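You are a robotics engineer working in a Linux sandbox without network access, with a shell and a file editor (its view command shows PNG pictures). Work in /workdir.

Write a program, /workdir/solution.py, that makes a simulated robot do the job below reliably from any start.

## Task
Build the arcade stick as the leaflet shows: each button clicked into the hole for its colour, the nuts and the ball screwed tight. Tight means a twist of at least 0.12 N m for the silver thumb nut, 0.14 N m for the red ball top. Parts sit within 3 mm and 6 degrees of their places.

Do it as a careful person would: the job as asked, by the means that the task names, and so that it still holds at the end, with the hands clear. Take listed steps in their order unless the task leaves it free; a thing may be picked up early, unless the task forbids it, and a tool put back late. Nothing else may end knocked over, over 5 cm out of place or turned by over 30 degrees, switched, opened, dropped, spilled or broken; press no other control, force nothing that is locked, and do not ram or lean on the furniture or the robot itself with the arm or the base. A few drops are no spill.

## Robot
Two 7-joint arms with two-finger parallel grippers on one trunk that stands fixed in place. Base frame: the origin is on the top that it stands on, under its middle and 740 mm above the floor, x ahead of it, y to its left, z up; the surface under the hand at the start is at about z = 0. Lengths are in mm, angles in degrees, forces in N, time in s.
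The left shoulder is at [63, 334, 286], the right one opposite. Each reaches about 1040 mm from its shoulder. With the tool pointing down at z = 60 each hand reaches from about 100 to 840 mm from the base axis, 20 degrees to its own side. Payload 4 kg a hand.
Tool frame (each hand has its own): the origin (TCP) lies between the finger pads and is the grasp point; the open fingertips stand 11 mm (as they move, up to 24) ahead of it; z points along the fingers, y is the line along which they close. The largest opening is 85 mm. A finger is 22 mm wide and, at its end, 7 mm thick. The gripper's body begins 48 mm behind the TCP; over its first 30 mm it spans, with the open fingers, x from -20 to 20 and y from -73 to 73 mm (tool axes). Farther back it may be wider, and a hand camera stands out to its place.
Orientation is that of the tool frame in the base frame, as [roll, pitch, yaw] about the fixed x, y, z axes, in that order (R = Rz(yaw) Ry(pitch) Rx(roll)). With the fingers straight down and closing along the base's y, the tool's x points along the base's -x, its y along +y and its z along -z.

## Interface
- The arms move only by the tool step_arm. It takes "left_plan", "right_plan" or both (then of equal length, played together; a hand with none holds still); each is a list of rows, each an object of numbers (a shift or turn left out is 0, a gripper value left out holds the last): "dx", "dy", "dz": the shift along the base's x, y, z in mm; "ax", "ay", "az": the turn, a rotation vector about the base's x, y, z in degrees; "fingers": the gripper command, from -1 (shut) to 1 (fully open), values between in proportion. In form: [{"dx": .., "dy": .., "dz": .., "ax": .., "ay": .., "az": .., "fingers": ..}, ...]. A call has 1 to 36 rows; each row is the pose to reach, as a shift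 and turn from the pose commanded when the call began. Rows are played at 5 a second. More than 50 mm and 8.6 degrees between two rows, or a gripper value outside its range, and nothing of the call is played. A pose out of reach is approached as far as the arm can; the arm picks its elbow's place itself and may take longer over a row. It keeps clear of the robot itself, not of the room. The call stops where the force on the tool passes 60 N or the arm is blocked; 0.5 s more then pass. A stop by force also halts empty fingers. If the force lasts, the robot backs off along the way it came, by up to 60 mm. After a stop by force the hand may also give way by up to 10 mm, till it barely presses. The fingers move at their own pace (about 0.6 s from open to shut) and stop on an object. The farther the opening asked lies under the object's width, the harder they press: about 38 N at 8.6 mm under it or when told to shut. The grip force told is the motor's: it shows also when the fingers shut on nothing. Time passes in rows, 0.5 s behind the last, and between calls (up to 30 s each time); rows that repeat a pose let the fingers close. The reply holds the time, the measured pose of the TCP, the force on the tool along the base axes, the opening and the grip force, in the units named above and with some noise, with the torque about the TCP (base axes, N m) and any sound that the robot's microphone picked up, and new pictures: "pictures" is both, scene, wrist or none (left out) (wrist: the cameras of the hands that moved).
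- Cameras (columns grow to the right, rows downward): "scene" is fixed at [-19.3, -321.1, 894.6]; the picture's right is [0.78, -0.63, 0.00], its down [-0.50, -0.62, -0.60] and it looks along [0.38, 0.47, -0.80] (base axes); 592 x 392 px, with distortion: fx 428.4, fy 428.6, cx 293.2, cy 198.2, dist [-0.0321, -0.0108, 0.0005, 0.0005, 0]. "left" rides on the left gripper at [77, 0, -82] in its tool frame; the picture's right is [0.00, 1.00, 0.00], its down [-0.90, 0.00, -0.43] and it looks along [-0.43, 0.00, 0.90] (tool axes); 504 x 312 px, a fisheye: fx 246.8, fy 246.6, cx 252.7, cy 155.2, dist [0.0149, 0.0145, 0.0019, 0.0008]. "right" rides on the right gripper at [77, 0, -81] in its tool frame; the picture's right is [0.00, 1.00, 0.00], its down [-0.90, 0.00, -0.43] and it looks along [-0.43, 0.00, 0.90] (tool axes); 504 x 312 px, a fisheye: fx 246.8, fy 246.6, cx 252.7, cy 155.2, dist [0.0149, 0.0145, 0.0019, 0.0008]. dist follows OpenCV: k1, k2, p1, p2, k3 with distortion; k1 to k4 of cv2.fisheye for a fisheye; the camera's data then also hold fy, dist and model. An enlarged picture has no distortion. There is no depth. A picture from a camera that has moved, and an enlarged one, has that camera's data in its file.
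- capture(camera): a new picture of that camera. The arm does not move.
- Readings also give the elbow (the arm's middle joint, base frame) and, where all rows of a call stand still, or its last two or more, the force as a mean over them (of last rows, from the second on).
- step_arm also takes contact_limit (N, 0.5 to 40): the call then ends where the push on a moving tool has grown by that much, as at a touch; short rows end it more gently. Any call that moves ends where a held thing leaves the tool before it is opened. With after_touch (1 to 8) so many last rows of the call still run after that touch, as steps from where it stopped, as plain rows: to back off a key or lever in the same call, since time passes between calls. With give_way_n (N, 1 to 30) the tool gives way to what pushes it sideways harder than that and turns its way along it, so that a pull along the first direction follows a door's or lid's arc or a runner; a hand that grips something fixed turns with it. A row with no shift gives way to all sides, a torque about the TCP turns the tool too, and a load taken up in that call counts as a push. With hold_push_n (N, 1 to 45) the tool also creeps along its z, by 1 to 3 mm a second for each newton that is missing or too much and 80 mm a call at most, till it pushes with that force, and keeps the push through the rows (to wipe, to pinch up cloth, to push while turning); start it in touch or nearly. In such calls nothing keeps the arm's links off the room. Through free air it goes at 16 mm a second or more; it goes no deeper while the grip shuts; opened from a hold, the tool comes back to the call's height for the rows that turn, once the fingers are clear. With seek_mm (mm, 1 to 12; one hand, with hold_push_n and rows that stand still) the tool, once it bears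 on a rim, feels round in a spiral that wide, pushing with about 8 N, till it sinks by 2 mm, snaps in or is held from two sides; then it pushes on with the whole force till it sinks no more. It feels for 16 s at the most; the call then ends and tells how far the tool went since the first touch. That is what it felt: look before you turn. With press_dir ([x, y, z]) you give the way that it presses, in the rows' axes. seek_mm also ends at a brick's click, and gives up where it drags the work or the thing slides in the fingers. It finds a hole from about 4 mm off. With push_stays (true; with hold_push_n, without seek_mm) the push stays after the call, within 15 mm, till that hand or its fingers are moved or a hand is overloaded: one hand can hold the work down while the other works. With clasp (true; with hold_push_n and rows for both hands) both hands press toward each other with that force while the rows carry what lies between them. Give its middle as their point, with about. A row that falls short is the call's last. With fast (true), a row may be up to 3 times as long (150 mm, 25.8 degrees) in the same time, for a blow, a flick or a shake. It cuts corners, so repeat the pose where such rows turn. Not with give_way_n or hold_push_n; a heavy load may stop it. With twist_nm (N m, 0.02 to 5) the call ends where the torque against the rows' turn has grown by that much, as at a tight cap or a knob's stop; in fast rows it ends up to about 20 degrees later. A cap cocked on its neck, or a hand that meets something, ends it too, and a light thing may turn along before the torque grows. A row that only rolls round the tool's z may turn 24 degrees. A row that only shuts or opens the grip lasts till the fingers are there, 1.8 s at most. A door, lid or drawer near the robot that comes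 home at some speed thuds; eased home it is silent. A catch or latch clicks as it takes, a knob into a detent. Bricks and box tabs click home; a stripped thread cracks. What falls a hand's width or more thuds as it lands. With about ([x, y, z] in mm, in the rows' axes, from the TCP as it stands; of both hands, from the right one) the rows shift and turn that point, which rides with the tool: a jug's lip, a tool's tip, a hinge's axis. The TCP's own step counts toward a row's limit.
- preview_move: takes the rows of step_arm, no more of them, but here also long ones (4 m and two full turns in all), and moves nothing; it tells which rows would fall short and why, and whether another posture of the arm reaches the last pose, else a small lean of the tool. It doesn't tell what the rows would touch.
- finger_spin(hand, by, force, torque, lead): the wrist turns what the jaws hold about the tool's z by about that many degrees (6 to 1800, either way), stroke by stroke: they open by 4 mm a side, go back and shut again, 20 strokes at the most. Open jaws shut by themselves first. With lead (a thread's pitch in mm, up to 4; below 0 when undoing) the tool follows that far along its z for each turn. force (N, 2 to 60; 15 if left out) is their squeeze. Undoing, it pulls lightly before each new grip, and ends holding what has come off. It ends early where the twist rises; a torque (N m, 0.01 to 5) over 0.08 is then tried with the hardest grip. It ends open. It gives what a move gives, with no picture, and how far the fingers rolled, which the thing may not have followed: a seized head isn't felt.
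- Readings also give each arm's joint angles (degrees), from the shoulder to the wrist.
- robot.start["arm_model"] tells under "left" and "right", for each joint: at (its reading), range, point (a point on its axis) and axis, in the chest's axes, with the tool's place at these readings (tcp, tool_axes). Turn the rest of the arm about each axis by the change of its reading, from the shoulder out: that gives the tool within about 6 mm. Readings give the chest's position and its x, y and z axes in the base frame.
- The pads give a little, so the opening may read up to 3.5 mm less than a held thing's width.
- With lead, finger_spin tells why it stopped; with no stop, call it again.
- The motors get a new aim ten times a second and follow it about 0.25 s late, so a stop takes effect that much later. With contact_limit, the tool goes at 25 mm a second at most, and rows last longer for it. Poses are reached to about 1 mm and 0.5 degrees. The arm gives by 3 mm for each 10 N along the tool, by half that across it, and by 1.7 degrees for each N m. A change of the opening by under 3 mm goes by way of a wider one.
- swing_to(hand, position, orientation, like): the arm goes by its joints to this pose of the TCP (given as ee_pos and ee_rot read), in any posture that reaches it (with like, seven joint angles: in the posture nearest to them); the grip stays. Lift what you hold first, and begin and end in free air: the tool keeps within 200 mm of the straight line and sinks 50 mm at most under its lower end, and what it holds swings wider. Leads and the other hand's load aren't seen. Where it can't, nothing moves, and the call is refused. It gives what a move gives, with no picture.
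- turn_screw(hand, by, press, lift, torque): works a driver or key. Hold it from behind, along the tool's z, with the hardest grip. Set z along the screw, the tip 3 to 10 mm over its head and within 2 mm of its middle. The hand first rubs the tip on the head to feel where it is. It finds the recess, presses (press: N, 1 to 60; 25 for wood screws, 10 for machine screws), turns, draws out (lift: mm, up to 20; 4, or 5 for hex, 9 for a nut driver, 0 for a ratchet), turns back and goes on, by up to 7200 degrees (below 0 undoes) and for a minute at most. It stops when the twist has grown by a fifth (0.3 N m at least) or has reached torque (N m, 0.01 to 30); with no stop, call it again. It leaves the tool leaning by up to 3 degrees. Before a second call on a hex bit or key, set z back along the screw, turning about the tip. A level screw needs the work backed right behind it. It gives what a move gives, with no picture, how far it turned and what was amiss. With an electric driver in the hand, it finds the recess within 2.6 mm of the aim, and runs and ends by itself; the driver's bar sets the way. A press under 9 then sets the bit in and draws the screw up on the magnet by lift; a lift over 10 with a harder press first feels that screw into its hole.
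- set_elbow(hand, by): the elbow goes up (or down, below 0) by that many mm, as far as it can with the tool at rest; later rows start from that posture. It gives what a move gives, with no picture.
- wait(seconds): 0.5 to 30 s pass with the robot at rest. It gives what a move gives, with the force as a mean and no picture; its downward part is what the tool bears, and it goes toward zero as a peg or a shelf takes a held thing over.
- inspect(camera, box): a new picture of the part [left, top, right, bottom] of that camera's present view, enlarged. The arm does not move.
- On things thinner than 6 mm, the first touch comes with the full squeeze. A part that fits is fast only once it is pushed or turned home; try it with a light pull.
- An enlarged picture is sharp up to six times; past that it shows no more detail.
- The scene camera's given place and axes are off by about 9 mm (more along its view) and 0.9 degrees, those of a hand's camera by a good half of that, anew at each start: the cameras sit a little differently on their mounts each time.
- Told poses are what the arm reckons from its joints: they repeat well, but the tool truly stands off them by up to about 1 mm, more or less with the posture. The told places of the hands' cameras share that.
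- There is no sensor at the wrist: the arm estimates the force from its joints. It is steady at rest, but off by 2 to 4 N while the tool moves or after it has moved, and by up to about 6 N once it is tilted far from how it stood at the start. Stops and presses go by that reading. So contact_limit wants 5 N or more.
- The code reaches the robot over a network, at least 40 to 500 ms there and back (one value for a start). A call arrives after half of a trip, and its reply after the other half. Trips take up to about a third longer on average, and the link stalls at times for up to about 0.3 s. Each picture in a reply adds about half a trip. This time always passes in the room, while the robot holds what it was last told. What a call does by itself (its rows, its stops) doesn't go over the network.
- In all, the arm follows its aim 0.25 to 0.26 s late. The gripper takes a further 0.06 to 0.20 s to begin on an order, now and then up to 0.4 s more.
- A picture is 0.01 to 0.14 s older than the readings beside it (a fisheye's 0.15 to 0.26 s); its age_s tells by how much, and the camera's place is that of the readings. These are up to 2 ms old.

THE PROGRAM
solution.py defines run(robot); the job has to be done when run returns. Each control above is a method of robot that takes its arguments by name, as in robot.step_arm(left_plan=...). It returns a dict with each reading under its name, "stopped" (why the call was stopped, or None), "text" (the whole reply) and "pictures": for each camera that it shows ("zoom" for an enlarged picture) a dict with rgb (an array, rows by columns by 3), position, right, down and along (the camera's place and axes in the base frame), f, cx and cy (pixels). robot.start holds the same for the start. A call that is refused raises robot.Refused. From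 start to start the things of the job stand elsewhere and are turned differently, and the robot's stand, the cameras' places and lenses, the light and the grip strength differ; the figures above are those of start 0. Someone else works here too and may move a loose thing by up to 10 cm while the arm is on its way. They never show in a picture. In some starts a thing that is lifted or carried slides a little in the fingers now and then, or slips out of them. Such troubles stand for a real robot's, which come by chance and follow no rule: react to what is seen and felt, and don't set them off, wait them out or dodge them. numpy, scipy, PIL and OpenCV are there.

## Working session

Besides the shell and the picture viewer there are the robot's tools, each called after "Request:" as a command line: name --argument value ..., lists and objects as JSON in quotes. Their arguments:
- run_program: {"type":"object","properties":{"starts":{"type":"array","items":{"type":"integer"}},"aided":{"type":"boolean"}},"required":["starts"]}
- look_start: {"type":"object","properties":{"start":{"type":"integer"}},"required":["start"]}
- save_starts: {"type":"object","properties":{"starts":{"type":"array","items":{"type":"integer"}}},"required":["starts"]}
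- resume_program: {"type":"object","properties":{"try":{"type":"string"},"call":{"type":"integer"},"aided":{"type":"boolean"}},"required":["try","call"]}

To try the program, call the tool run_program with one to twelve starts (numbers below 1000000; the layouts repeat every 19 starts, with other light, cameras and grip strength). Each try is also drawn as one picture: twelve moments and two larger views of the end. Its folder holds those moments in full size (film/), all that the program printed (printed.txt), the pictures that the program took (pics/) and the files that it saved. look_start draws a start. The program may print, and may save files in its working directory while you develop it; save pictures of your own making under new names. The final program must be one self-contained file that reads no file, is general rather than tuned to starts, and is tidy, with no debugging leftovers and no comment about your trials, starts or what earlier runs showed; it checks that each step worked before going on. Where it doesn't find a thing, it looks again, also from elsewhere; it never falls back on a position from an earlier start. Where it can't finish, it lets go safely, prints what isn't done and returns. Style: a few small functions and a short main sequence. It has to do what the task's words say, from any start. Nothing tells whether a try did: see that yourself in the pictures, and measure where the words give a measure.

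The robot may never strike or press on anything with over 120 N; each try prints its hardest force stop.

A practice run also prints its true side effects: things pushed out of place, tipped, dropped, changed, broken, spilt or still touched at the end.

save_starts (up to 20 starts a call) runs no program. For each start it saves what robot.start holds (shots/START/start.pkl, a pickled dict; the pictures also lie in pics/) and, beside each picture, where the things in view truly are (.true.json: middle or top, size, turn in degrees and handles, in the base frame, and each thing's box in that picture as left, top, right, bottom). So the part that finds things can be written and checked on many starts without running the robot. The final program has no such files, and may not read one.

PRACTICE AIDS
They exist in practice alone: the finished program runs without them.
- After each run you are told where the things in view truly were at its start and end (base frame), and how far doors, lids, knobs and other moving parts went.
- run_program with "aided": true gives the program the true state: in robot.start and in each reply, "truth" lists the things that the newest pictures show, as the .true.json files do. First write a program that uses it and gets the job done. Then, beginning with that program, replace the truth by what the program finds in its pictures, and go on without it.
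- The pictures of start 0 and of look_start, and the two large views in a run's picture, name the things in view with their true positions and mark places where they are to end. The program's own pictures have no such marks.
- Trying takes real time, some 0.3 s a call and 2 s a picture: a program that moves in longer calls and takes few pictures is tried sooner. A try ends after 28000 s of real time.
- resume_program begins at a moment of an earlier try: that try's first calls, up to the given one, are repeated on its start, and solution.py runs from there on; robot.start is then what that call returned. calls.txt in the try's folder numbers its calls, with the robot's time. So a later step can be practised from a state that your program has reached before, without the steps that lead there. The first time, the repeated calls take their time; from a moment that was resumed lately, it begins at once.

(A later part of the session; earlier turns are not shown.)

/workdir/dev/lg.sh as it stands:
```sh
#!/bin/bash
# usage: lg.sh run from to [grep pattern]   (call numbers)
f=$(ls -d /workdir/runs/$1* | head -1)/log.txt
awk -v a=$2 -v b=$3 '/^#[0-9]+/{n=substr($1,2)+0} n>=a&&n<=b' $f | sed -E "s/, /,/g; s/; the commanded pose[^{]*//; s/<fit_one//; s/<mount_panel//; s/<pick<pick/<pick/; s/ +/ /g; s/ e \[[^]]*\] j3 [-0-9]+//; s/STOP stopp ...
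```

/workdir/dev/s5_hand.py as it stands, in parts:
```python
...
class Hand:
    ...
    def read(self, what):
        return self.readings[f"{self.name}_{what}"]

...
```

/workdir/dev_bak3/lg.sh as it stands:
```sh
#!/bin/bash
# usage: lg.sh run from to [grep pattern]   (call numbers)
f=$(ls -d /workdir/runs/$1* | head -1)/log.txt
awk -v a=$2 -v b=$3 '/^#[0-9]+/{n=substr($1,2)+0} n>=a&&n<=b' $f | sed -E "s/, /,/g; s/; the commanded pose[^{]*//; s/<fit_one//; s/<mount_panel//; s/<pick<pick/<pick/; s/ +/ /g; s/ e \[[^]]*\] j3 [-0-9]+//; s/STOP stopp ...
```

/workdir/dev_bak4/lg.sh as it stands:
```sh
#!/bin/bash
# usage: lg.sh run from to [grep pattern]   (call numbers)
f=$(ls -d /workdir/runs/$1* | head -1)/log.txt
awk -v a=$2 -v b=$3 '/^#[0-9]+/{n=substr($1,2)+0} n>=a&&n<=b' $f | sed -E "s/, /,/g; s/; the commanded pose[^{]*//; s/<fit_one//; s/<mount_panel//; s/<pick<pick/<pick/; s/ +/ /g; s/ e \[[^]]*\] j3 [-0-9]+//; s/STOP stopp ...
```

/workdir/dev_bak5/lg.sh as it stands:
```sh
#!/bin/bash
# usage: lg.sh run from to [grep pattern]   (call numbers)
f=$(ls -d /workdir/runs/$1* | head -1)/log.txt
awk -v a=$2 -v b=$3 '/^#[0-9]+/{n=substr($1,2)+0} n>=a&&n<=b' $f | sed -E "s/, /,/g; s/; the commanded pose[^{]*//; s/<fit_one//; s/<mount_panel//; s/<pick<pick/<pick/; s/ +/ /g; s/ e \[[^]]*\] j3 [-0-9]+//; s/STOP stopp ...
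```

```bash
cd /workdir && W=260 dev/lg.sh 026_start109 276 300 | grep -v "shot\|align" | head -30; echo; W=260 dev/lg.sh 026_start110 170 176; echo;  W=260 dev/lg.sh 026_start101 322 342 | grep rolled; ls dev/old | head -30; cat dev/x_drop.py | head -40
```

```text
#278 descend<tighten r t 903.1 [200.6,204.8,102.3] [-180.0,0.0,-0.1] F [0.9,0.7,0.4] w 29.6 0.0 j7 -79 
#279 descend<tighten r t 905.1 [200.9,204.3,79.3] [-180.0,-0.1,-0.2] F [0.9,0.1,-0.5] w 29.6 0.0 j7 -80 
#280 tighten r t 914.2 [200.1,204.1,79.4] [179.9,0.1,-60.0] F [0.6,0.2,-1.0] w 29.6 0.1 j7 -125 {'fingers rolled': 60.0,'strokes': 1}
#281 tighten r t 916.7 [200.6,203.6,78.8] [-179.8,-0.1,0.2] F [1.1,-1.0,-0.1] w 29.6 0.1 j7 -75 
#282 tighten r t 931.4 [200.1,204.2,78.8] [180.0,0.1,-59.4] F [1.2,0.4,-1.3] w 29.6 0.1 j7 -123 {'fingers rolled': 60.0,'strokes': 2}
#283 tighten r t 933.9 [201.3,204.6,79.3] [-179.9,-0.2,0.4] F [1.2,0.4,-0.1] w 29.6 0.1 j7 -74 
#284 tighten r t 949.2 [200.4,203.7,79.2] [-180.0,0.0,-58.6] F [-0.3,1.3,-0.7] w 30.0 0.1 j7 -122 {'fingers rolled': 60.0,'strokes': 2}
#285 tighten r t 951.6 [201.0,203.8,80.4] [179.9,-0.1,0.0] F [0.4,-0.8,-0.1] w 30.0 0.0 j7 -74 
#286 tighten r t 959.2 [200.1,203.9,80.1] [-179.9,0.1,-60.0] F [1.2,0.5,-1.5] w 29.6 0.0 j7 -124 {'fingers rolled': 60.0,'strokes': 1}
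#287 tighten r t 961.7 [201.0,204.8,79.1] [180.0,0.1,0.4] F [0.8,-0.4,-1.7] w 29.6 0.1 j7 -74 
#288 tighten r t 969.5 [200.4,203.6,79.4] [179.9,0.0,-59.8] F [-0.5,0.8,-0.2] w 29.6 0.1 j7 -123 {'fingers rolled': 60.0,'strokes': 1}
#289 tighten r t 972.0 [201.3,204.6,79.7] [-179.8,-0.2,0.5] F [1.1,-0.5,-1.2] w 29.6 0.0 j7 -74 
#290 tighten r t 987.3 [200.3,204.0,79.0] [-179.9,-0.1,-58.9] F [1.6,0.4,-2.4] w 30.0 0.1 j7 -122 {'fingers rolled': 60.0,'strokes': 2}
#291 tighten r t 989.8 [200.8,204.5,79.1] [-179.9,0.2,0.2] F [1.0,-0.7,-1.3] w 29.6 0.0 j7 -73 
#292 tighten r t 1005.1 [200.2,204.2,78.9] [180.0,0.2,-58.9] F [0.3,-0.8,-1.9] w 30.0 0.1 j7 -122 {'fingers rolled': 60.0,'strokes': 2}
#293 tighten r t 1007.5 [200.8,204.3,79.7] [179.8,0.1,0.3] F [1.0,-0.4,-1.9] w 30.0 0.0 j7 -73 
#294 tighten r t 1022.9 [200.1,204.2,79.1] [-180.0,0.4,-59.0] F [1.4,0.5,-2.3] w 30.7 0.0 j7 -122 {'fingers rolled': 60.0,'strokes': 2}
#295 tighten r t 1025.3 [200.9,204.1,80.1] [179.8,-0.4,0.3] F [1.0,0.8,-1.2] w 30.7 0.0 j7 -74 
#296 tighten r t 1040.9 [200.2,203.5,80.2] [-179.9,-0.3,-58.6] F [2.2,0.1,-2.1] w 30.0 0.1 j7 -122 {'fingers rolled': 60.0,'strokes': 2}
#297 tighten r t 1043.4 [200.5,204.5,79.5] [180.0,0.1,-0.1] F [2.0,-0.3,-1.0] w 30.0 0.1 j7 -74 
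#298 tighten r t 1058.4 [200.2,204.3,79.1] [180.0,0.3,-59.3] F [0.5,1.3,-0.8] w 30.0 0.0 j7 -122 {'fingers rolled': 60.0,'strokes': 2}
#299 tighten r t 1060.9 [200.5,204.2,80.0] [179.8,0.1,0.3] F [1.9,0.1,-1.5] w 30.0 0.0 j7 -73 
#300 tighten r t 1076.2 [200.3,203.8,80.1] [-180.0,0.2,-58.8] F [1.8,1.1,-0.7] w 30.0 0.1 j7 -122 {'fingers rolled': 60.0,'strokes': 2}

#171 shot 47 check_panel<visit<tighten
 align check_panel<visit [322.11 242.93 52. -0. -0. -90.24] q0.93 d[ 1.34 -0.54 0.13]
#172 descend<tighten r t 365.5 [251.3,353.2,109.6] [179.9,0.0,-97.1] F [0.1,0.1,-2.0] w 30.0 0.1 j7 176 {'right hand out of reach,approached as far as the arm can': 'row 7 (row 7: joint 7 at its end (1 is at the shoulder); short by 3.0 mm and 3.0 degrees)'}
#173 descend<tighten r t 366.9 [250.4,351.9,97.3] [-179.8,0.3,-94.6] F [-0.2,-1.6,-2.2] w 30.0 0.0 j7 176 {'right hand out of reach,approached as far as the arm can': 'row 4 (row 4: joint 7 at its end (1 is at the shoulder); short by 3.0 mm and 1.0 degrees)'}
#174 tighten r t 369.3 [250.2,351.7,97.1] [-180.0,0.5,-94.6] F [0.4,-1.4,-2.4] w 0.0 24.6 j7 175 STOP the jaws are shut,and hold nothing {'fingers rolled': 0.0,'strokes': 0}
#175 rise<tighten r t 370.7 [249.3,351.4,112.3] [-180.0,0.5,-94.6] F [1.4,0.3,-2.0] w 0.0 24.7 j7 176 
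#176 rise<tighten r t 371.5 [250.3,350.5,115.6] [-180.0,0.5,-94.6] F [0.9,0.2,-1.9] w 0.0 24.8 j7 176 {'right hand out of reach,approached as far as the arm can': 'row 1 (row 1: joint 7 at its end (1 is at the shoulder); short by 25.0 mm and 0.0 degrees)'}

#322 tighten r t 1022.1 [344.4,203.4,79.6] [-179.9,0.2,-117.9] F [-0.8,0.9,0.5] w 29.6 0.0 j7 -163 {'fingers rolled': 60.0,'strokes': 1}
#324 tighten r t 1030.8 [343.4,203.1,79.4] [180.0,0.1,-117.9] F [-0.8,0.9,0.4] w 29.6 0.1 j7 -163 {'fingers rolled': 60.0,'strokes': 1}
#326 tighten r t 1050.0 [343.4,204.0,79.5] [-179.9,0.1,-131.6] F [-0.9,0.9,-0.3] w 29.9 0.1 j7 -175 {'fingers rolled': 60.0,'strokes': 2}
#328 tighten r t 1060.4 [343.2,203.0,79.6] [-179.9,-0.2,-118.3] F [-1.0,0.7,0.7] w 29.6 0.0 j7 -164 {'fingers rolled': 60.0,'strokes': 1}
#330 tighten r t 1070.2 [343.4,203.4,79.5] [-180.0,0.0,-117.7] F [-0.4,-0.5,1.1] w 29.6 0.1 j7 -163 {'fingers rolled': 60.0,'strokes': 1}
#332 tighten r t 1080.1 [343.3,203.4,78.7] [180.0,-0.3,-118.0] F [-0.4,-0.2,0.7] w 29.6 0.0 j7 -163 {'fingers rolled': 60.0,'strokes': 1}
#334 tighten r t 1090.0 [343.4,203.3,79.4] [179.7,0.1,-118.2] F [-0.9,0.4,0.9] w 29.6 0.0 j7 -163 {'fingers rolled': 60.0,'strokes': 1}
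#336 tighten r t 1104.1 [344.1,203.1,79.7] [-179.9,0.1,-62.8] F [-0.7,2.0,1.1] w 29.6 0.0 j7 -115 STOP the twist at the wrist rose to the torque asked for {'fingers rolled': 2.0,'strokes': 2}
s1_geometry.py
s2_view.py
s3_kit.py
s5_hand.py

_rng = np.random.default_rng()
_insert = insert
_DROP = [False]
def insert(bench, hand, seat):
    if _DROP[0]:
        _DROP[0] = False
        kind, share = hand.grasp.kind, _rng.uniform(0, 0.9)
        point = (1 - share) * hand.point + share * apply(bench.case, seat); point[2] = hand.point[2]
        hand.move(frame(point - hand.point) @ hand.aim)
        hand.load, hand.grasp = np.empty((0, 3)), None
        hand.grip(OPEN)
        log('== DROP', kind.name, point, len(_SHOTS), 'onplate' if on_plate(bench.case, point) else '')
        bench.last_seen = point
        raise Setback('dropped')
    return _insert(bench, hand, seat)

def build(bench):
    for hand in sorted(bench.hands, key=lambda hand: abs(hand.point[1])):
        bench.stand_ready(hand)
    _persist(bench, mount_panel, attempts=4)
    lost = 0
    for kind in [NUT, NUT, *BUTTONS, SLEEVE]:
        _DROP[0] = True; t0 = bench.hands[0].readings['time']
        mine = [p for p in bench.loose if p.kind is kind]
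        part = Part(kind, bench.seats(kind)[0])
        missed = Bench.missed; Bench.missed = lambda self: [kind] * (sum(p.kind is kind for p in self.loose) < len(mine))
        others = mine[1:]
        try:
            _fetch = fetch
            def only(bench, kind, foot, attempt):
                if attempt:
                    if bench.last_seen is not None:
                        point, bench.last_seen = bench.last_seen, None
                        recover(bench, kind, look_around(bench, point))
                    if kind in bench.missed(): recover(bench, kind, survey(bench, attempt + 1))
                    if kind in bench.missed(): raise Setback('still missed')
                    bench.last_seen = None
                    raise StopIteration
                return _fetch(bench, kind, foot, attempt)
```

```bash
cd /workdir && cp solution.py tmp/sol_026.py && cat > solution.py <<'E'
import numpy as np
def run(robot):
    def rd(r): return np.round(r['right_torque'],3).tolist(), r['right_ee_rot'][2], r['right_gripper_width'], r['right_grip_force']
    print('start', rd(robot.start))
    for i in range(3): print('wait', rd(robot.wait(seconds=0.5)))
    print('grip', rd(robot.step_arm(right_plan=[{'fingers': -1}])))
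    for i in range(10): print('roll', rd(robot.step_arm(right_plan=[{'az': -0.5}, {'az': -1}, {'az': -1}, {'az': -1}])))
    for i in range(3): print('roll4', rd(robot.step_arm(right_plan=[{'az': -2}, {'az': -4}, {'az': -4}, {'az': -4}])))
    print('open', rd(robot.step_arm(right_plan=[{'fingers': 2*29.6/85-1}])))
    def back():
        r = robot.wait(seconds=0.5); d = -r['right_ee_rot'][2]; n = int(abs(d)/8)+1
        s = np.array([200.9,204.3,79.3]) - r['right_ee_pos']
        robot.step_arm(right_plan=[{'az': d*(k+1)/n, 'dx': s[0], 'dy': s[1], 'dz': s[2]} for k in range(n)])
    first = True
    for force in (25, 12):
      for tq in (0.14, 0.16, 0.18, 0.2):
        out = []
        for k in range(4):
            back()
            r = robot.finger_spin(hand='right', by=60, force=force, torque=tq, lead=0.8)
            if first: print(r['text'][:900]); first = False
            out.append((r['fingers rolled'], r['strokes'], (r['stopped'] or '')[:40][-12:]))
        print(force, tq, out)
E
```

```text
(no output)
```

Request:
resume_program --try "026_start109" --call 279

```text
start 109: the program ran to its end; ended at 1441 s after 114 calls; force stops 0; side effects: none; picture: runs/027_start109/film.png
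truly, at the start (base frame, mm): arcade stick case middle [272.0, 94.0, 47.0], turned -90.0 degrees; button panel middle [319.0, 338.0, 16.0], turned -1.0 degrees; lever sleeve middle [496.0, -194.0, 21.0], turned -153.0 degrees; dust disc middle [462.0, -82.0, 15.0], turned -89.0 degrees; silver thumb nut middle [414.0, 129.0, 7.0], turned 155.0 degrees; silver thumb nut middle [462.0, 142.0, 7.0], turned 137.0 degrees; silver thumb nut middle [451.0, 62.0, 7.0], turned -100.0 degrees; silver thumb nut middle [593.0, -158.0, 7.0], turned 93.0 degrees; red arcade button middle [333.0, -157.0, 17.0], turned -101.0 degrees; red arcade button middle [249.0, -92.0, 17.0], turned 176.0 degrees; yellow arcade button middle [188.0, -128.0, 17.0], turned 8.0 degrees; yellow arcade button middle [311.0, -83.0, 17.0], turned 22.0 degrees; green arcade button middle [389.0, -124.0, 17.0], turned 81.0 degrees; green arcade button middle [84.0, -123.0, 17.0], turned 34.0 degrees; blue arcade button middle [571.0, -226.0, 17.0], turned -128.0 degrees; blue arcade button middle [115.0, 45.0, 17.0], turned 137.0 degrees
truly, at the end (base frame, mm): arcade stick case middle [271.0, 94.0, 47.0], turned -90.0 degrees; button panel middle [271.0, 93.0, 50.0], turned -90.0 degrees; lever sleeve middle [496.0, -194.0, 21.0], turned -153.0 degrees; dust disc middle [462.0, -82.0, 15.0], turned -89.0 degrees; silver thumb nut middle [342.0, -17.0, 63.0], turned -170.0 degrees; silver thumb nut middle [342.0, 205.0, 63.0], turned -168.0 degrees; silver thumb nut middle [200.0, -18.0, 63.0], turned 158.0 degrees; silver thumb nut middle [200.0, 204.0, 58.0], turned 94.0 degrees; red arcade button middle [333.0, -157.0, 17.0], turned -101.0 degrees; red arcade button middle [249.0, -92.0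, 17.0], turned 176.0 degrees; yellow arcade button middle [188.0, -128.0, 17.0], turned 8.0 degrees; yellow arcade button middle [311.0, -83.0, 17.0], turned 22.0 degrees; green arcade button middle [389.0, -124.0, 17.0], turned 81.0 degrees; green arcade button middle [84.0, -123.0, 17.0], turned 34.0 degrees; blue arcade button middle [571.0, -226.0, 17.0], turned -128.0 degrees; blue arcade button middle [115.0, 45.0, 17.0], turned 137.0 degrees
start ([0.03, 0.07, -0.05], -0.2, 29.6, 0.0)
wait ([0.05, 0.07, -0.06], -0.2, 29.6, 0.1)
wait ([0.04, 0.11, -0.06], -0.2, 29.6, 0.1)
wait ([0.05, 0.07, -0.07], -0.2, 29.6, 0.1)
grip ([0.01, 0.12, -0.05], -0.2, 19.6, 20.8)
roll ([-0.04, 0.0, -0.03], -0.9, 19.2, 20.7)
roll ([0.08, 0.13, 0.03], -2.0, 19.2, 20.6)
roll ([-0.03, 0.14, 0.08], -2.7, 19.2, 21.0)
roll ([0.13, 0.06, 0.03], -3.8, 19.2, 20.5)
roll ([0.15, 0.15, 0.06], -4.9, 19.6, 20.7)
roll ([0.21, 0.05, 0.0], -5.8, 19.6, 20.6)
roll ([0.22, -0.01, 0.04], -6.8, 19.6, 20.2)
roll ([0.09, 0.02, 0.12], -7.7, 19.6, 20.3)
roll ([0.1, 0.15, 0.09], -8.7, 19.6, 20.3)
roll ([0.14, 0.13, 0.1], -9.7, 19.6, 20.8)
roll4 ([0.05, 0.09, 0.07], -13.7, 20.0, 21.2)
roll4 ([0.08, 0.13, 0.12], -17.9, 20.0, 20.9)
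roll4 ([0.17, 0.25, 0.01], -21.9, 20.0, 21.1)
open ([0.2, 0.23, -0.03], -21.9, 30.0, 0.1)
time: 948.2
left_ee_pos: [476.0, 271.1, 721.2]
left_ee_rot: [-135.9, -8.8, -89.0]
left_force: [-2.7, 1.3, 3.5]
left_mean force: [-2.31, 1.72, 3.6]
left_torque: [-0.06, -0.31, -0.09]
left_gripper_width: 85.1
left_grip_force: 0.0
left_joint angles: [22.7, -1.4, 14.0, 43.2, 0.8, 93.5, 77.1]
left_elbow: [54.1, 338.9, 706.9]
right_ee_pos: [200.8, 204.1, 79.5]
right_ee_rot: [180.0, 0.0, -5.9]
right_force: [1.1, 0.7, 0.2]
right_mean force: [1.29, 0.65, 0.1]
right_torque: [-0.1, 0.13, -0.06]
right_gripper_width: 29.6
right_grip_force: 0.2
right_joint angles: [72.8, 46.1, -4.1, 81.1, 3.8, 53.0, -83.8]
right_elbow: [155.0, -42.0, 578.0]
chest position: [-0.2, -0.0, 285.8]
chest axes: [[1.0, 0.0, 0.0], [0.0, 1.0, 0.0], [0.0, 0.0, 1.0]]
fingers rolled: 2.0
strokes: 2
stopped: the twist at the wrist rose to the torque asked for
25 0.14 [(2.0, 2, 'to the torqu'), (2.0, 2, 'to the torqu'), (2.0, 2, 'to the torqu'), (2.0, 2, 'to the torqu')]
25 0.16 [(2.0, 2, 'to the torqu'), (2.0, 2, 'to the torqu'), (2.0, 2, 'to the torqu'), (2.0, 2, 'to the torqu')]
25 0.18 [(60.0, 3, ''), (30.0, 2, 'to the torqu'), (60.0, 3, ''), (60.0, 3, '')]
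25 0.2 [(60.0, 2, ''), (60.0, 2, ''), (60.0, 2, ''), (60.0, 2, '')]
12 0.14 [(2.0, 2, 'to the torqu'), (2.0, 2, 'to the torqu'), (2.0, 2, 'to the torqu'), (2.0, 2, 'to the torqu')]
12 0.16 [(11.0, 2, 'to the torqu'), (2.0, 2, 'to the torqu'), (60.0, 2, ''), (11.0, 2, 'to the torqu')]
12 0.18 [(42.0, 2, 'to the torqu'), (60.0, 2, ''), (60.0, 2, ''), (60.0, 2, '')]
12 0.2 [(60.0, 1, ''), (60.0, 1, ''), (60.0, 1, ''), (60.0, 1, '')]
```

```bash
cd /workdir && ls runs/026_start104/film && for s in 104 110 111 112; do echo "--- $s"; grep -n -B14 "!! SETBACK.*\(not where\|met something\)" runs/026_start$s/log.txt | grep -v "shot\|COLOUR" | sed -E "s/, /,/g; s/ +/ /g; s/ e \[[^]]*\] j3 [-0-9]+//" | cut -c1-210 | tail -22; grep STOCK runs/026_start$s/log.txt | cut -c1-520; done
```

```text
00_0s.png
01_64s.png
02_157s.png
03_283s.png
04_459s.png
05_722s.png
06_1133s.png
07_1411s.png
08_1738s.png
09_2145s.png
10_2638s.png
11_3092s.png
--- 104
663-== STEP 562 fit ('black button',array([20.,62.]))
664-== PICK black button [311. -74.5 0. ] left 0
665-#563 swing<travel<approach l t 2072.0 [310.9,-74.6,169.9] [-180.0,0.1,-133.3] F [1.3,0.7,0.3] w 85.1 0.0 j7 76 
666-#565 descend<pick<pick l t 2076.4 [310.6,-74.1,76.9] [179.8,0.2,-132.9] F [0.9,-0.9,1.0] w 41.6 0.1 j7 75 
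668- pinpoint identify<confirm thumb nut [318. -77.5 0. ] s0.03
669- pinpoint identify<confirm black button [305. -72.5 0. ] s0.05
670- pinpoint identify<confirm sleeve [315. -73.5 6. ] s0.09
671- pinpoint identify<confirm dust disc [304.78 -68.44 14. ] s0.10
672:!! SETBACK confirm<pick<pick the black button is not where it was
--
1037-#845 swing<travel<view_from l t 2525.2 [359.9,-140.0,170.3] [-179.9,-0.3,2.5] F [1.3,-0.6,0.2] w 85.1 0.0 j7 -60 
1038-#846 swing<travel<view_from l t 2532.0 [544.5,-165.6,170.7] [179.8,-0.1,-105.7] F [0.1,-1.2,1.4] w 85.1 0.1 j7 60 
1040- pinpoint find_level<pick sleeve [ 569.82 -166.22 0. ] s1.15
1041-#848 swing<travel<approach l t 2534.3 [570.0,-165.9,143.6] [179.8,-0.1,-89.2] F [0.9,-1.2,0.6] w 85.1 0.1 j7 45 
1042-#850 descend<pick<pick l t 2537.4 [569.6,-166.4,86.3] [-179.9,0.2,-89.2] F [3.2,-1.2,2.1] w 28.1 0.2 j7 44 
1044- pinpoint identify<confirm thumb nut [ 572.59 -164.87 0. ] s0.21
1045- pinpoint identify<confirm black button [ 577.26 -173.34 0. ] s0.21
1046- pinpoint identify<confirm sleeve [ 570.67 -165.76 0. ] s1.19
1047- pinpoint identify<confirm dust disc [ 570.07 -159.98 14. ] s0.25
1048-#852 descend<pick<pick l t 2538.7 [570.1,-166.2,71.7] [-179.9,0.2,-89.2] F [1.8,-0.4,1.0] w 28.1 0.1 j7 45 
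1049-#853 descend<pick<pick l t 2540.9 [569.6,-167.1,53.5] [-179.4,0.3,-89.0] F [-0.3,-1.4,1.0] w 28.1 0.0 j7 44 STOP stopped in row 7 (left hand): the force on the tool changed by as much as was asked; the com
1050:!! SETBACK descend<pick<pick the left hand met something on its way down
    STOCK 19 thu(465,75,0) thu(456,114,0) thu(459,200,0) thu(458,158,0) bla(398,69,0) bla(387,122,0) bla(311,-74,0) bla(390,197,0) red(264,-152,0) red(191,-107,0) yel(258,-80,0) yel(135,-11,0) gre(125,-79,0) gre(101,168,0) blu(321,-142,0) blu(69,-230,0) sle(569,-166,0) dus(462,-95,14) bal(461,-148,6)
    STOCK 13 bla(390,197,0) red(264,-152,0) red(191,-107,0) yel(258,-80,0) yel(135,-11,0) gre(125,-79,0) gre(101,168,0) blu(321,-142,0) blu(69,-230,0) sle(569,-166,0) dus(462,-95,14) bal(461,-148,6) bla(377,-128,0)
    STOCK 3 dus(462,-95,14) bal(461,-148,6) sle(569,-166,0)
--- 110
671- search_near is_seated<fit [381.89 262.02 57. -90.23] s0.91
672-== STEP 572 fit ('black button',array([20.,62.]))
673-== PICK black button [459.5 324.5 0. ] left 0
674-#573 swing<stand_ready<call_up r t 1871.0 [359.9,-200.4,380.3] [179.8,0.0,158.3] F [-0.7,0.2,-0.3] w 85.2 0.1 j7 135 
675-#574 swing<call_up<travel r t 1873.9 [475.9,-272.3,720.9] [145.0,29.7,133.7] F [-2.5,1.5,-0.9] w 85.2 0.1 j7 136 
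676-#575 swing<stand_ready<call_up l t 1876.8 [359.7,199.2,379.5] [-180.0,0.0,-144.6] F [-0.2,-0.8,-1.8] w 84.8 0.0 j7 121 
677-#576 swing<travel<approach l t 1879.5 [459.1,325.1,169.5] [-179.9,0.0,-111.1] F [-1.0,-2.7,-1.0] w 84.8 0.1 j7 114 
678-#578 descend<pick<pick l t 1884.0 [459.9,323.9,78.1] [180.0,-0.1,-111.1] F [-0.5,-1.1,-1.0] w 41.2 0.0 j7 116 
680- pinpoint identify<confirm thumb nut [451.5 316.5 0. ] s0.04
681- pinpoint identify<confirm black button [448.99 327.47 0. ] s0.08
682- pinpoint identify<confirm sleeve [459.17 333.92 6. ] s0.10
683- pinpoint identify<confirm dust disc [454.63 332.08 14. ] s0.12
684:!! SETBACK confirm<pick<pick the black button is not where it was
    STOCK 19 thu(510,156,0) thu(504,411,0) thu(512,282,0) thu(506,198,0) bla(174,285,0) bla(206,0,0) bla(459,324,0) bla(510,330,0) red(390,8,0) red(327,-11,0) yel(51,116,0) yel(453,203,0) gre(365,71,0) gre(128,207,0) blu(587,-91,0) blu(161,83,0) sle(420,68,0) dus(512,53,14) bal(308,53,0)
    STOCK 13 bla(510,330,0) red(390,8,0) red(327,-11,0) yel(51,116,0) yel(453,203,0) gre(365,71,0) gre(128,207,0) blu(587,-91,0) blu(161,83,0) sle(420,68,0) dus(512,53,14) bal(308,53,0) bla(504,402,0)
--- 111
578- align check_panel<is_seated [322.69 143.82 52. 0. 0. -89.66] q0.97 d[-0.59 0.29 0.1 ]
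580- search_near is_seated<tighten [393.34 33.74 54. -89.66] s0.76
581-== STEP 503 fit ('black button',array([-60., 62.]))
582-== PICK black button [333.5 -26.5 0. ] right 0
583-#504 swing<travel<approach r t 1885.1 [359.9,20.1,170.5] [-179.9,0.2,34.6] F [-0.6,0.6,-0.5] w 84.8 0.1 j7 -15 
584-#505 swing<travel<approach r t 1886.3 [333.7,-26.4,170.1] [-179.9,0.0,33.0] F [-0.6,0.1,-0.6] w 84.8 0.1 j7 -15 
585-#507 descend<pick<pick r t 1890.7 [333.3,-26.6,77.3] [180.0,0.3,33.1] F [-1.4,0.8,-1.0] w 41.1 0.0 j7 -16 
587- pinpoint identify<confirm thumb nut [325.5 -30.5 0. ] s0.09
588- pinpoint identify<confirm black button [334.65 -30.65 0. ] s0.09
589- pinpoint identify<confirm sleeve [325.5 -20.5 6. ] s0.08
590- pinpoint identify<confirm dust disc [326.56 -23.45 14. ] s0.04
591:!! SETBACK confirm<pick<pick the black button is not where it was
    STOCK 19 thu(449,260,0) thu(498,258,0) thu(516,191,0) thu(506,71,0) bla(333,-26,0) bla(468,137,0) bla(470,213,0) bla(441,32,0) red(93,-119,0) red(239,-70,0) yel(614,-127,0) yel(431,-95,0) gre(89,87,0) gre(393,-25,0) blu(447,-25,0) blu(368,-118,0) sle(498,5,6) dus(515,-47,14) bal(515,-98,6)
    STOCK 15 bla(468,137,0) bla(470,213,0) bla(441,32,0) red(93,-119,0) red(239,-70,0) yel(614,-127,0) yel(431,-95,0) gre(89,87,0) gre(393,-25,0) blu(447,-25,0) blu(368,-118,0) sle(498,5,6) dus(515,-47,14) bal(515,-98,6) bla(279,-10,0)
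--- 112
104-#78 swing<travel<view_from r t 215.4 [300.4,19.6,259.9] [180.0,-0.2,90.6] F [-1.5,-0.8,1.5] w 85.0 0.1 j7 36 
105-#79 swing<travel<view_from r t 220.0 [331.0,93.8,202.1] [-179.8,-0.1,162.1] F [-0.2,-0.2,1.0] w 85.0 0.1 j7 105 
107- fit_mount calibrate<mount_panel [269.15 95.1 52. -0. -0. -90.01] q0.99 mount [-3.43 -2.2 0.65 -0.26 -0.94 -0.08]
108- STOCK 19 thu(455,210,0) thu(266,-79,0) thu(459,116,0) thu(551,-172,0) bla(387,180,0) bla(405,135,0) bla(396,0,0) bla(411,74,0) red(365,-121,0) red(48,-184,0) yel(117,-19,0) yel(395,-53,0) gre(453,23,0) gre
109-== STEP 80 fit ('thumb nut',array([-111., -71.]))
110-== PICK thumb nut [455. 210.5 0. ] right 0
111-#81 swing<travel<approach r t 244.9 [455.1,209.9,169.8] [180.0,-0.2,173.8] F [-0.6,-0.1,0.5] w 85.0 0.1 j7 120 
112-#83 descend<pick<pick r t 250.3 [454.8,210.9,71.5] [179.9,-0.1,173.8] F [0.1,-0.7,-0.4] w 33.1 0.0 j7 120 
114- pinpoint identify<confirm thumb nut [456. 218.5 0. ] s0.04
115- pinpoint identify<confirm black button [465.47 203.57 0. ] s0.15
116- pinpoint identify<confirm sleeve [455.7 209.32 6. ] s0.16
117- pinpoint identify<confirm dust disc [447. 218.5 14. ] s0.04
118:!! SETBACK confirm<pick<pick the thumb nut is not where it was
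    STOCK 19 thu(455,210,0) thu(266,-79,0) thu(459,116,0) thu(551,-172,0) bla(387,180,0) bla(405,135,0) bla(396,0,0) bla(411,74,0) red(365,-121,0) red(48,-184,0) yel(117,-19,0) yel(395,-53,0) gre(453,23,0) gre(120,93,0) blu(300,-154,0) blu(171,-164,0) sle(162,-92,0) dus(458,-95,14) bal(60,-82,0)
    STOCK 19 thu(266,-79,0) thu(459,116,0) thu(551,-172,0) bla(387,180,0) bla(405,135,0) bla(396,0,0) bla(411,74,0) red(365,-121,0) red(48,-184,0) yel(117,-19,0) yel(395,-53,0) gre(453,23,0) gre(120,93,0) blu(300,-154,0) blu(171,-164,0) sle(162,-92,0) dus(458,-95,14) bal(60,-82,0) thu(365,245,0)
```

```bash
cd /workdir && cat dev/lib.py && cat tmp/low.py | head -40
```

```text
import glob, pickle, sys
for f in sorted(glob.glob('/workdir/dev/s[0-9]_*.py')): exec(compile(open(f).read(), f, 'exec'))
np.set_printoptions(suppress=True,linewidth=200,precision=2)
def load(n,f='shots.pkl'): return pickle.load(open(sorted(glob.glob('/workdir/runs/%s*'%n))[0]+'/'+f,'rb'))
def draw(view,shape,pose,im=None,col=(0,255,255)):
    im=np.ascontiguousarray(view.rgb[:,:,::-1]) if im is None else im
    for u,v in view.pixels(moved(pose,outline_in(view,shape,pose))[:,:3]):
        if 0<=u<im.shape[1] and 0<=v<im.shape[0]: im[int(round(min(v,im.shape[0]-1))),int(round(min(u,im.shape[1]-1)))]=col
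    return im
def mont(ims,cols,sz=504,out='/workdir/tmp/a.png'):
    ims=[cv2.resize(x,(sz,int(sz*x.shape[0]/x.shape[1])),interpolation=cv2.INTER_AREA) for x in ims]
    while len(ims)%cols: ims.append(np.zeros_like(ims[0]))
    cv2.imwrite(out,np.vstack([np.hstack(ims[k:k+cols]) for k in range(0,len(ims),cols)]))
def xy(p): return np.r_[p[:3,3],turn_of(p)]
_load=load
def load(n):
    S=_load(n)
    for p in S:
        if 'jpg' in p: p['rgb']=cv2.imdecode(p.pop('jpg'),1)
    return S
def cam(m=None,w=None): return SimpleNamespace(mount=np.eye(4) if m is None else m,white=np.ones(3,np.float32) if w is None else w)
def V(p,c=None):
    v=View(p,c or cam(p['mount'],p.get('white')),p['blanks'] if 'blanks' in p else [apply(p['tool'],f) for f in finger_corners(p['opening'])]); v.rgb=p['rgb']; v.tool=p['tool']; return v
import json,time
def truth(k):
    T=[]
    for f in glob.glob(f'/workdir/shots/{k%19}/pics/*.true.json'):
        for t in json.load(open(f))['things']:
            if not any(t['name']==u['name'] and t['centre']==u['centre'] for u in T): T.append(t)
    return T
import re,sys,glob
for r in sys.argv[1:]:
    L=open(glob.glob('/workdir/runs/%s*'%r)[0]+'/log.txt').read().split('\n'); out=[]; n=0; h=''
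    for l in L:
        m=re.match(r'#\d+ descend<lower\S* ([lr])',l)
        if m: n=0; h=m[1]
        if re.match(r'#\d+ press<lower',l): n+=1
        m=re.match(r'\s+lower \S+ (.*?) (True|False) off \[(.*?)\]',l)
        if m:
            o=[float(x) for x in m[3].split()]
            if n or m[2]=='False' or m[1][:3] in('thu','bal'): out.append('%s%s%s%s'%(h,m[1][:3],'' if m[2]=='True' else '!', '%d(%.0f,%.0f,%.0f)'%(n,*o) if n else ':%.0f'%o[2]))
    print(r[-2:],' '.join(out))
```

```bash
cd /workdir && cat > tmp/ends.py <<'E'
import sys,glob,cv2,numpy as np,pickle
exec(open('/workdir/dev/lib.py').read())
ims=[]
for d in sorted(glob.glob('/workdir/runs/%s_*'%sys.argv[1])):
    f=sorted(glob.glob(d+'/film/11_*'))
    im=cv2.imread(d+'/film.png'); 
    if not ims: print(im.shape, cv2.imread(f[0]).shape)
    ims.append(im)
E
python3 tmp/ends.py 026; ls runs/026_start101/pics | tail -5
```

```text
(1000, 1280, 3) (400, 640, 3)
986_zoom.png
988_zoom.json
988_zoom.png
994_zoom.json
994_zoom.png
```

View /workdir/runs/026_start112/film.png

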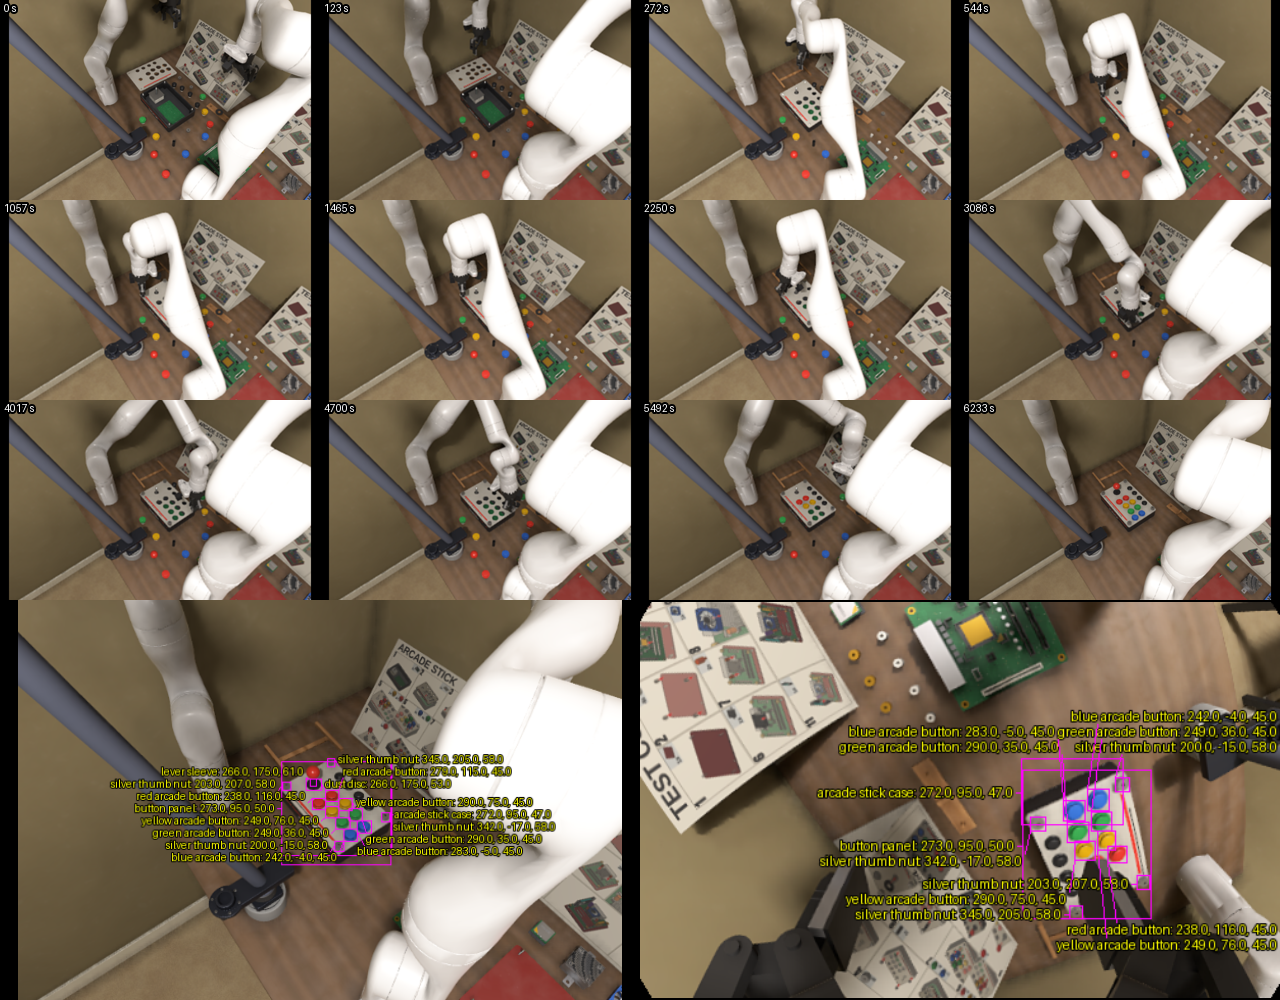

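```bash
cd /workdir && cat > tmp/ends.py <<'E'
import sys,glob,cv2,numpy as np
ims=[]
for d in sorted(glob.glob('/workdir/runs/%s_*'%sys.argv[1])):
    f=sorted(glob.glob(d+'/pics/*_zoom.png'),key=lambda s:int(s.split('/')[-1].split('_')[0]))
    im=cv2.resize(cv2.imread(f[-2]),(400,400),interpolation=cv2.INTER_AREA)
    cv2.putText(im,d.split('start')[-1],(5,22),0,0.8,(0,255,255),2); ims.append(im)
while len(ims)%4: ims.append(np.zeros_like(ims[0]))
cv2.imwrite('/workdir/tmp/a.png',np.vstack([np.hstack(ims[k:k+4]) for k in range(0,len(ims),4)]))
E
python3 tmp/ends.py 026; python3 tmp/low.py 026_start101 026_start102 026_start103 026_start104 026_start105 026_start106 026_start107 026_start108 026_start110 026_start111 026_start112; for s in 101 102 103 104 105 106 107 108 110 111 112; do echo -n "$s click z: "; grep "^ *click " runs/026_start$s/log.txt | awk '{printf "%s ", $NF}'; echo; done
```

```text
01 rthu:-3 rthu:-0 rthu:1 rthu:-0 lbal:-0
02 rthu1(0,-1,-0) rthu:0 rthu:0 rthu:0 lbal:1
03 rthu2(-4,-1,0) rthu2(-3,-1,-1) rthu2(-4,-1,-1) lthu1(-1,0,-0) rsle2(-2,-1,0) rdus2(-1,-2,0) rbal2(-1,-2,0)
04 rthu2(1,-1,-1) rthu1(1,-0,0) rthu2(2,1,-0) rthu:-0 ldus2(2,4,-1) lbal2(-1,2,-0)
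05 rthu:-0 rthu2(3,-2,-3) lthu:-0 lthu:-0 rbal:1
06 rthu:1 rthu:-0 rthu:0 rthu:-0 rdus2(-2,0,-1) rbal:1
07 rthu:-0 rthu:0 rthu1(-1,0,1) lthu2(-2,1,1) rdus2(-2,2,-0) rbal:0
08 rthu1(1,0,0) rthu:1 rthu:1 lthu:-0 rdus2(-2,0,1) rbal:0
10 rthu1(-0,-0,0) lthu:-0 lthu:1 lthu:0 rbla1(-1,-0,-4) rsle2(-1,-0,0) rdus2(-2,-1,-1) rbal:0
11 rthu:-2 rthu1(0,-0,0) rthu:1 lthu1(-1,-0,-0) rdus2(-3,0,0) rbal:1
12 rthu1(0,-0,-0) rthu:-1 rthu:-0 rthu:0 lbal:0
101 click z: -0.9 -0.9 -0.6 -0.2 0.1 -0.9 0.5 -0.8 0.7 0.7 -0.4 0.4 
102 click z: -0.7 -0.5 -0.4 -0.6 0.8 -0.4 0.8 -0.3 -0.4 0.6 -0.5 -0.7 
103 click z: 0.4 0.3 0.4 -0.0 0.2 0.3 0.4 1.4 0.4 1.1 0.1 1.2 
104 click z: -0.2 -0.2 -0.3 -0.3 1.1 0.8 -0.2 1.0 1.1 -0.3 -0.6 1.0 
105 click z: -0.7 -0.0 -0.5 -0.5 -0.8 -0.5 -0.4 0.5 -0.8 0.6 -0.7 -0.5 
106 click z: -0.3 0.5 -0.2 -0.4 -0.2 -0.2 -0.3 0.9 -0.3 0.9 1.1 0.8 
107 click z: -0.1 -0.1 -0.3 -0.3 0.8 0.9 -0.2 -0.2 -0.2 -0.2 -0.2 -0.3 
108 click z: -1.1 -0.7 -0.8 -0.6 -0.6 -0.8 -0.9 0.5 -0.7 -0.6 -0.6 -0.9 
110 click z: -0.0 -0.6 -0.7 -0.6 -0.4 -0.4 -0.4 -0.3 -0.4 -0.4 -0.7 -0.5 
111 click z: -0.3 -0.3 -0.4 -0.5 1.1 -0.2 -0.2 -0.6 -0.4 -0.4 -0.3 0.7 
112 click z: -0.4 -0.2 -0.4 -0.2 0.7 -0.3 -0.1 -0.4 0.8 -0.3 -0.3 1.0 
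```

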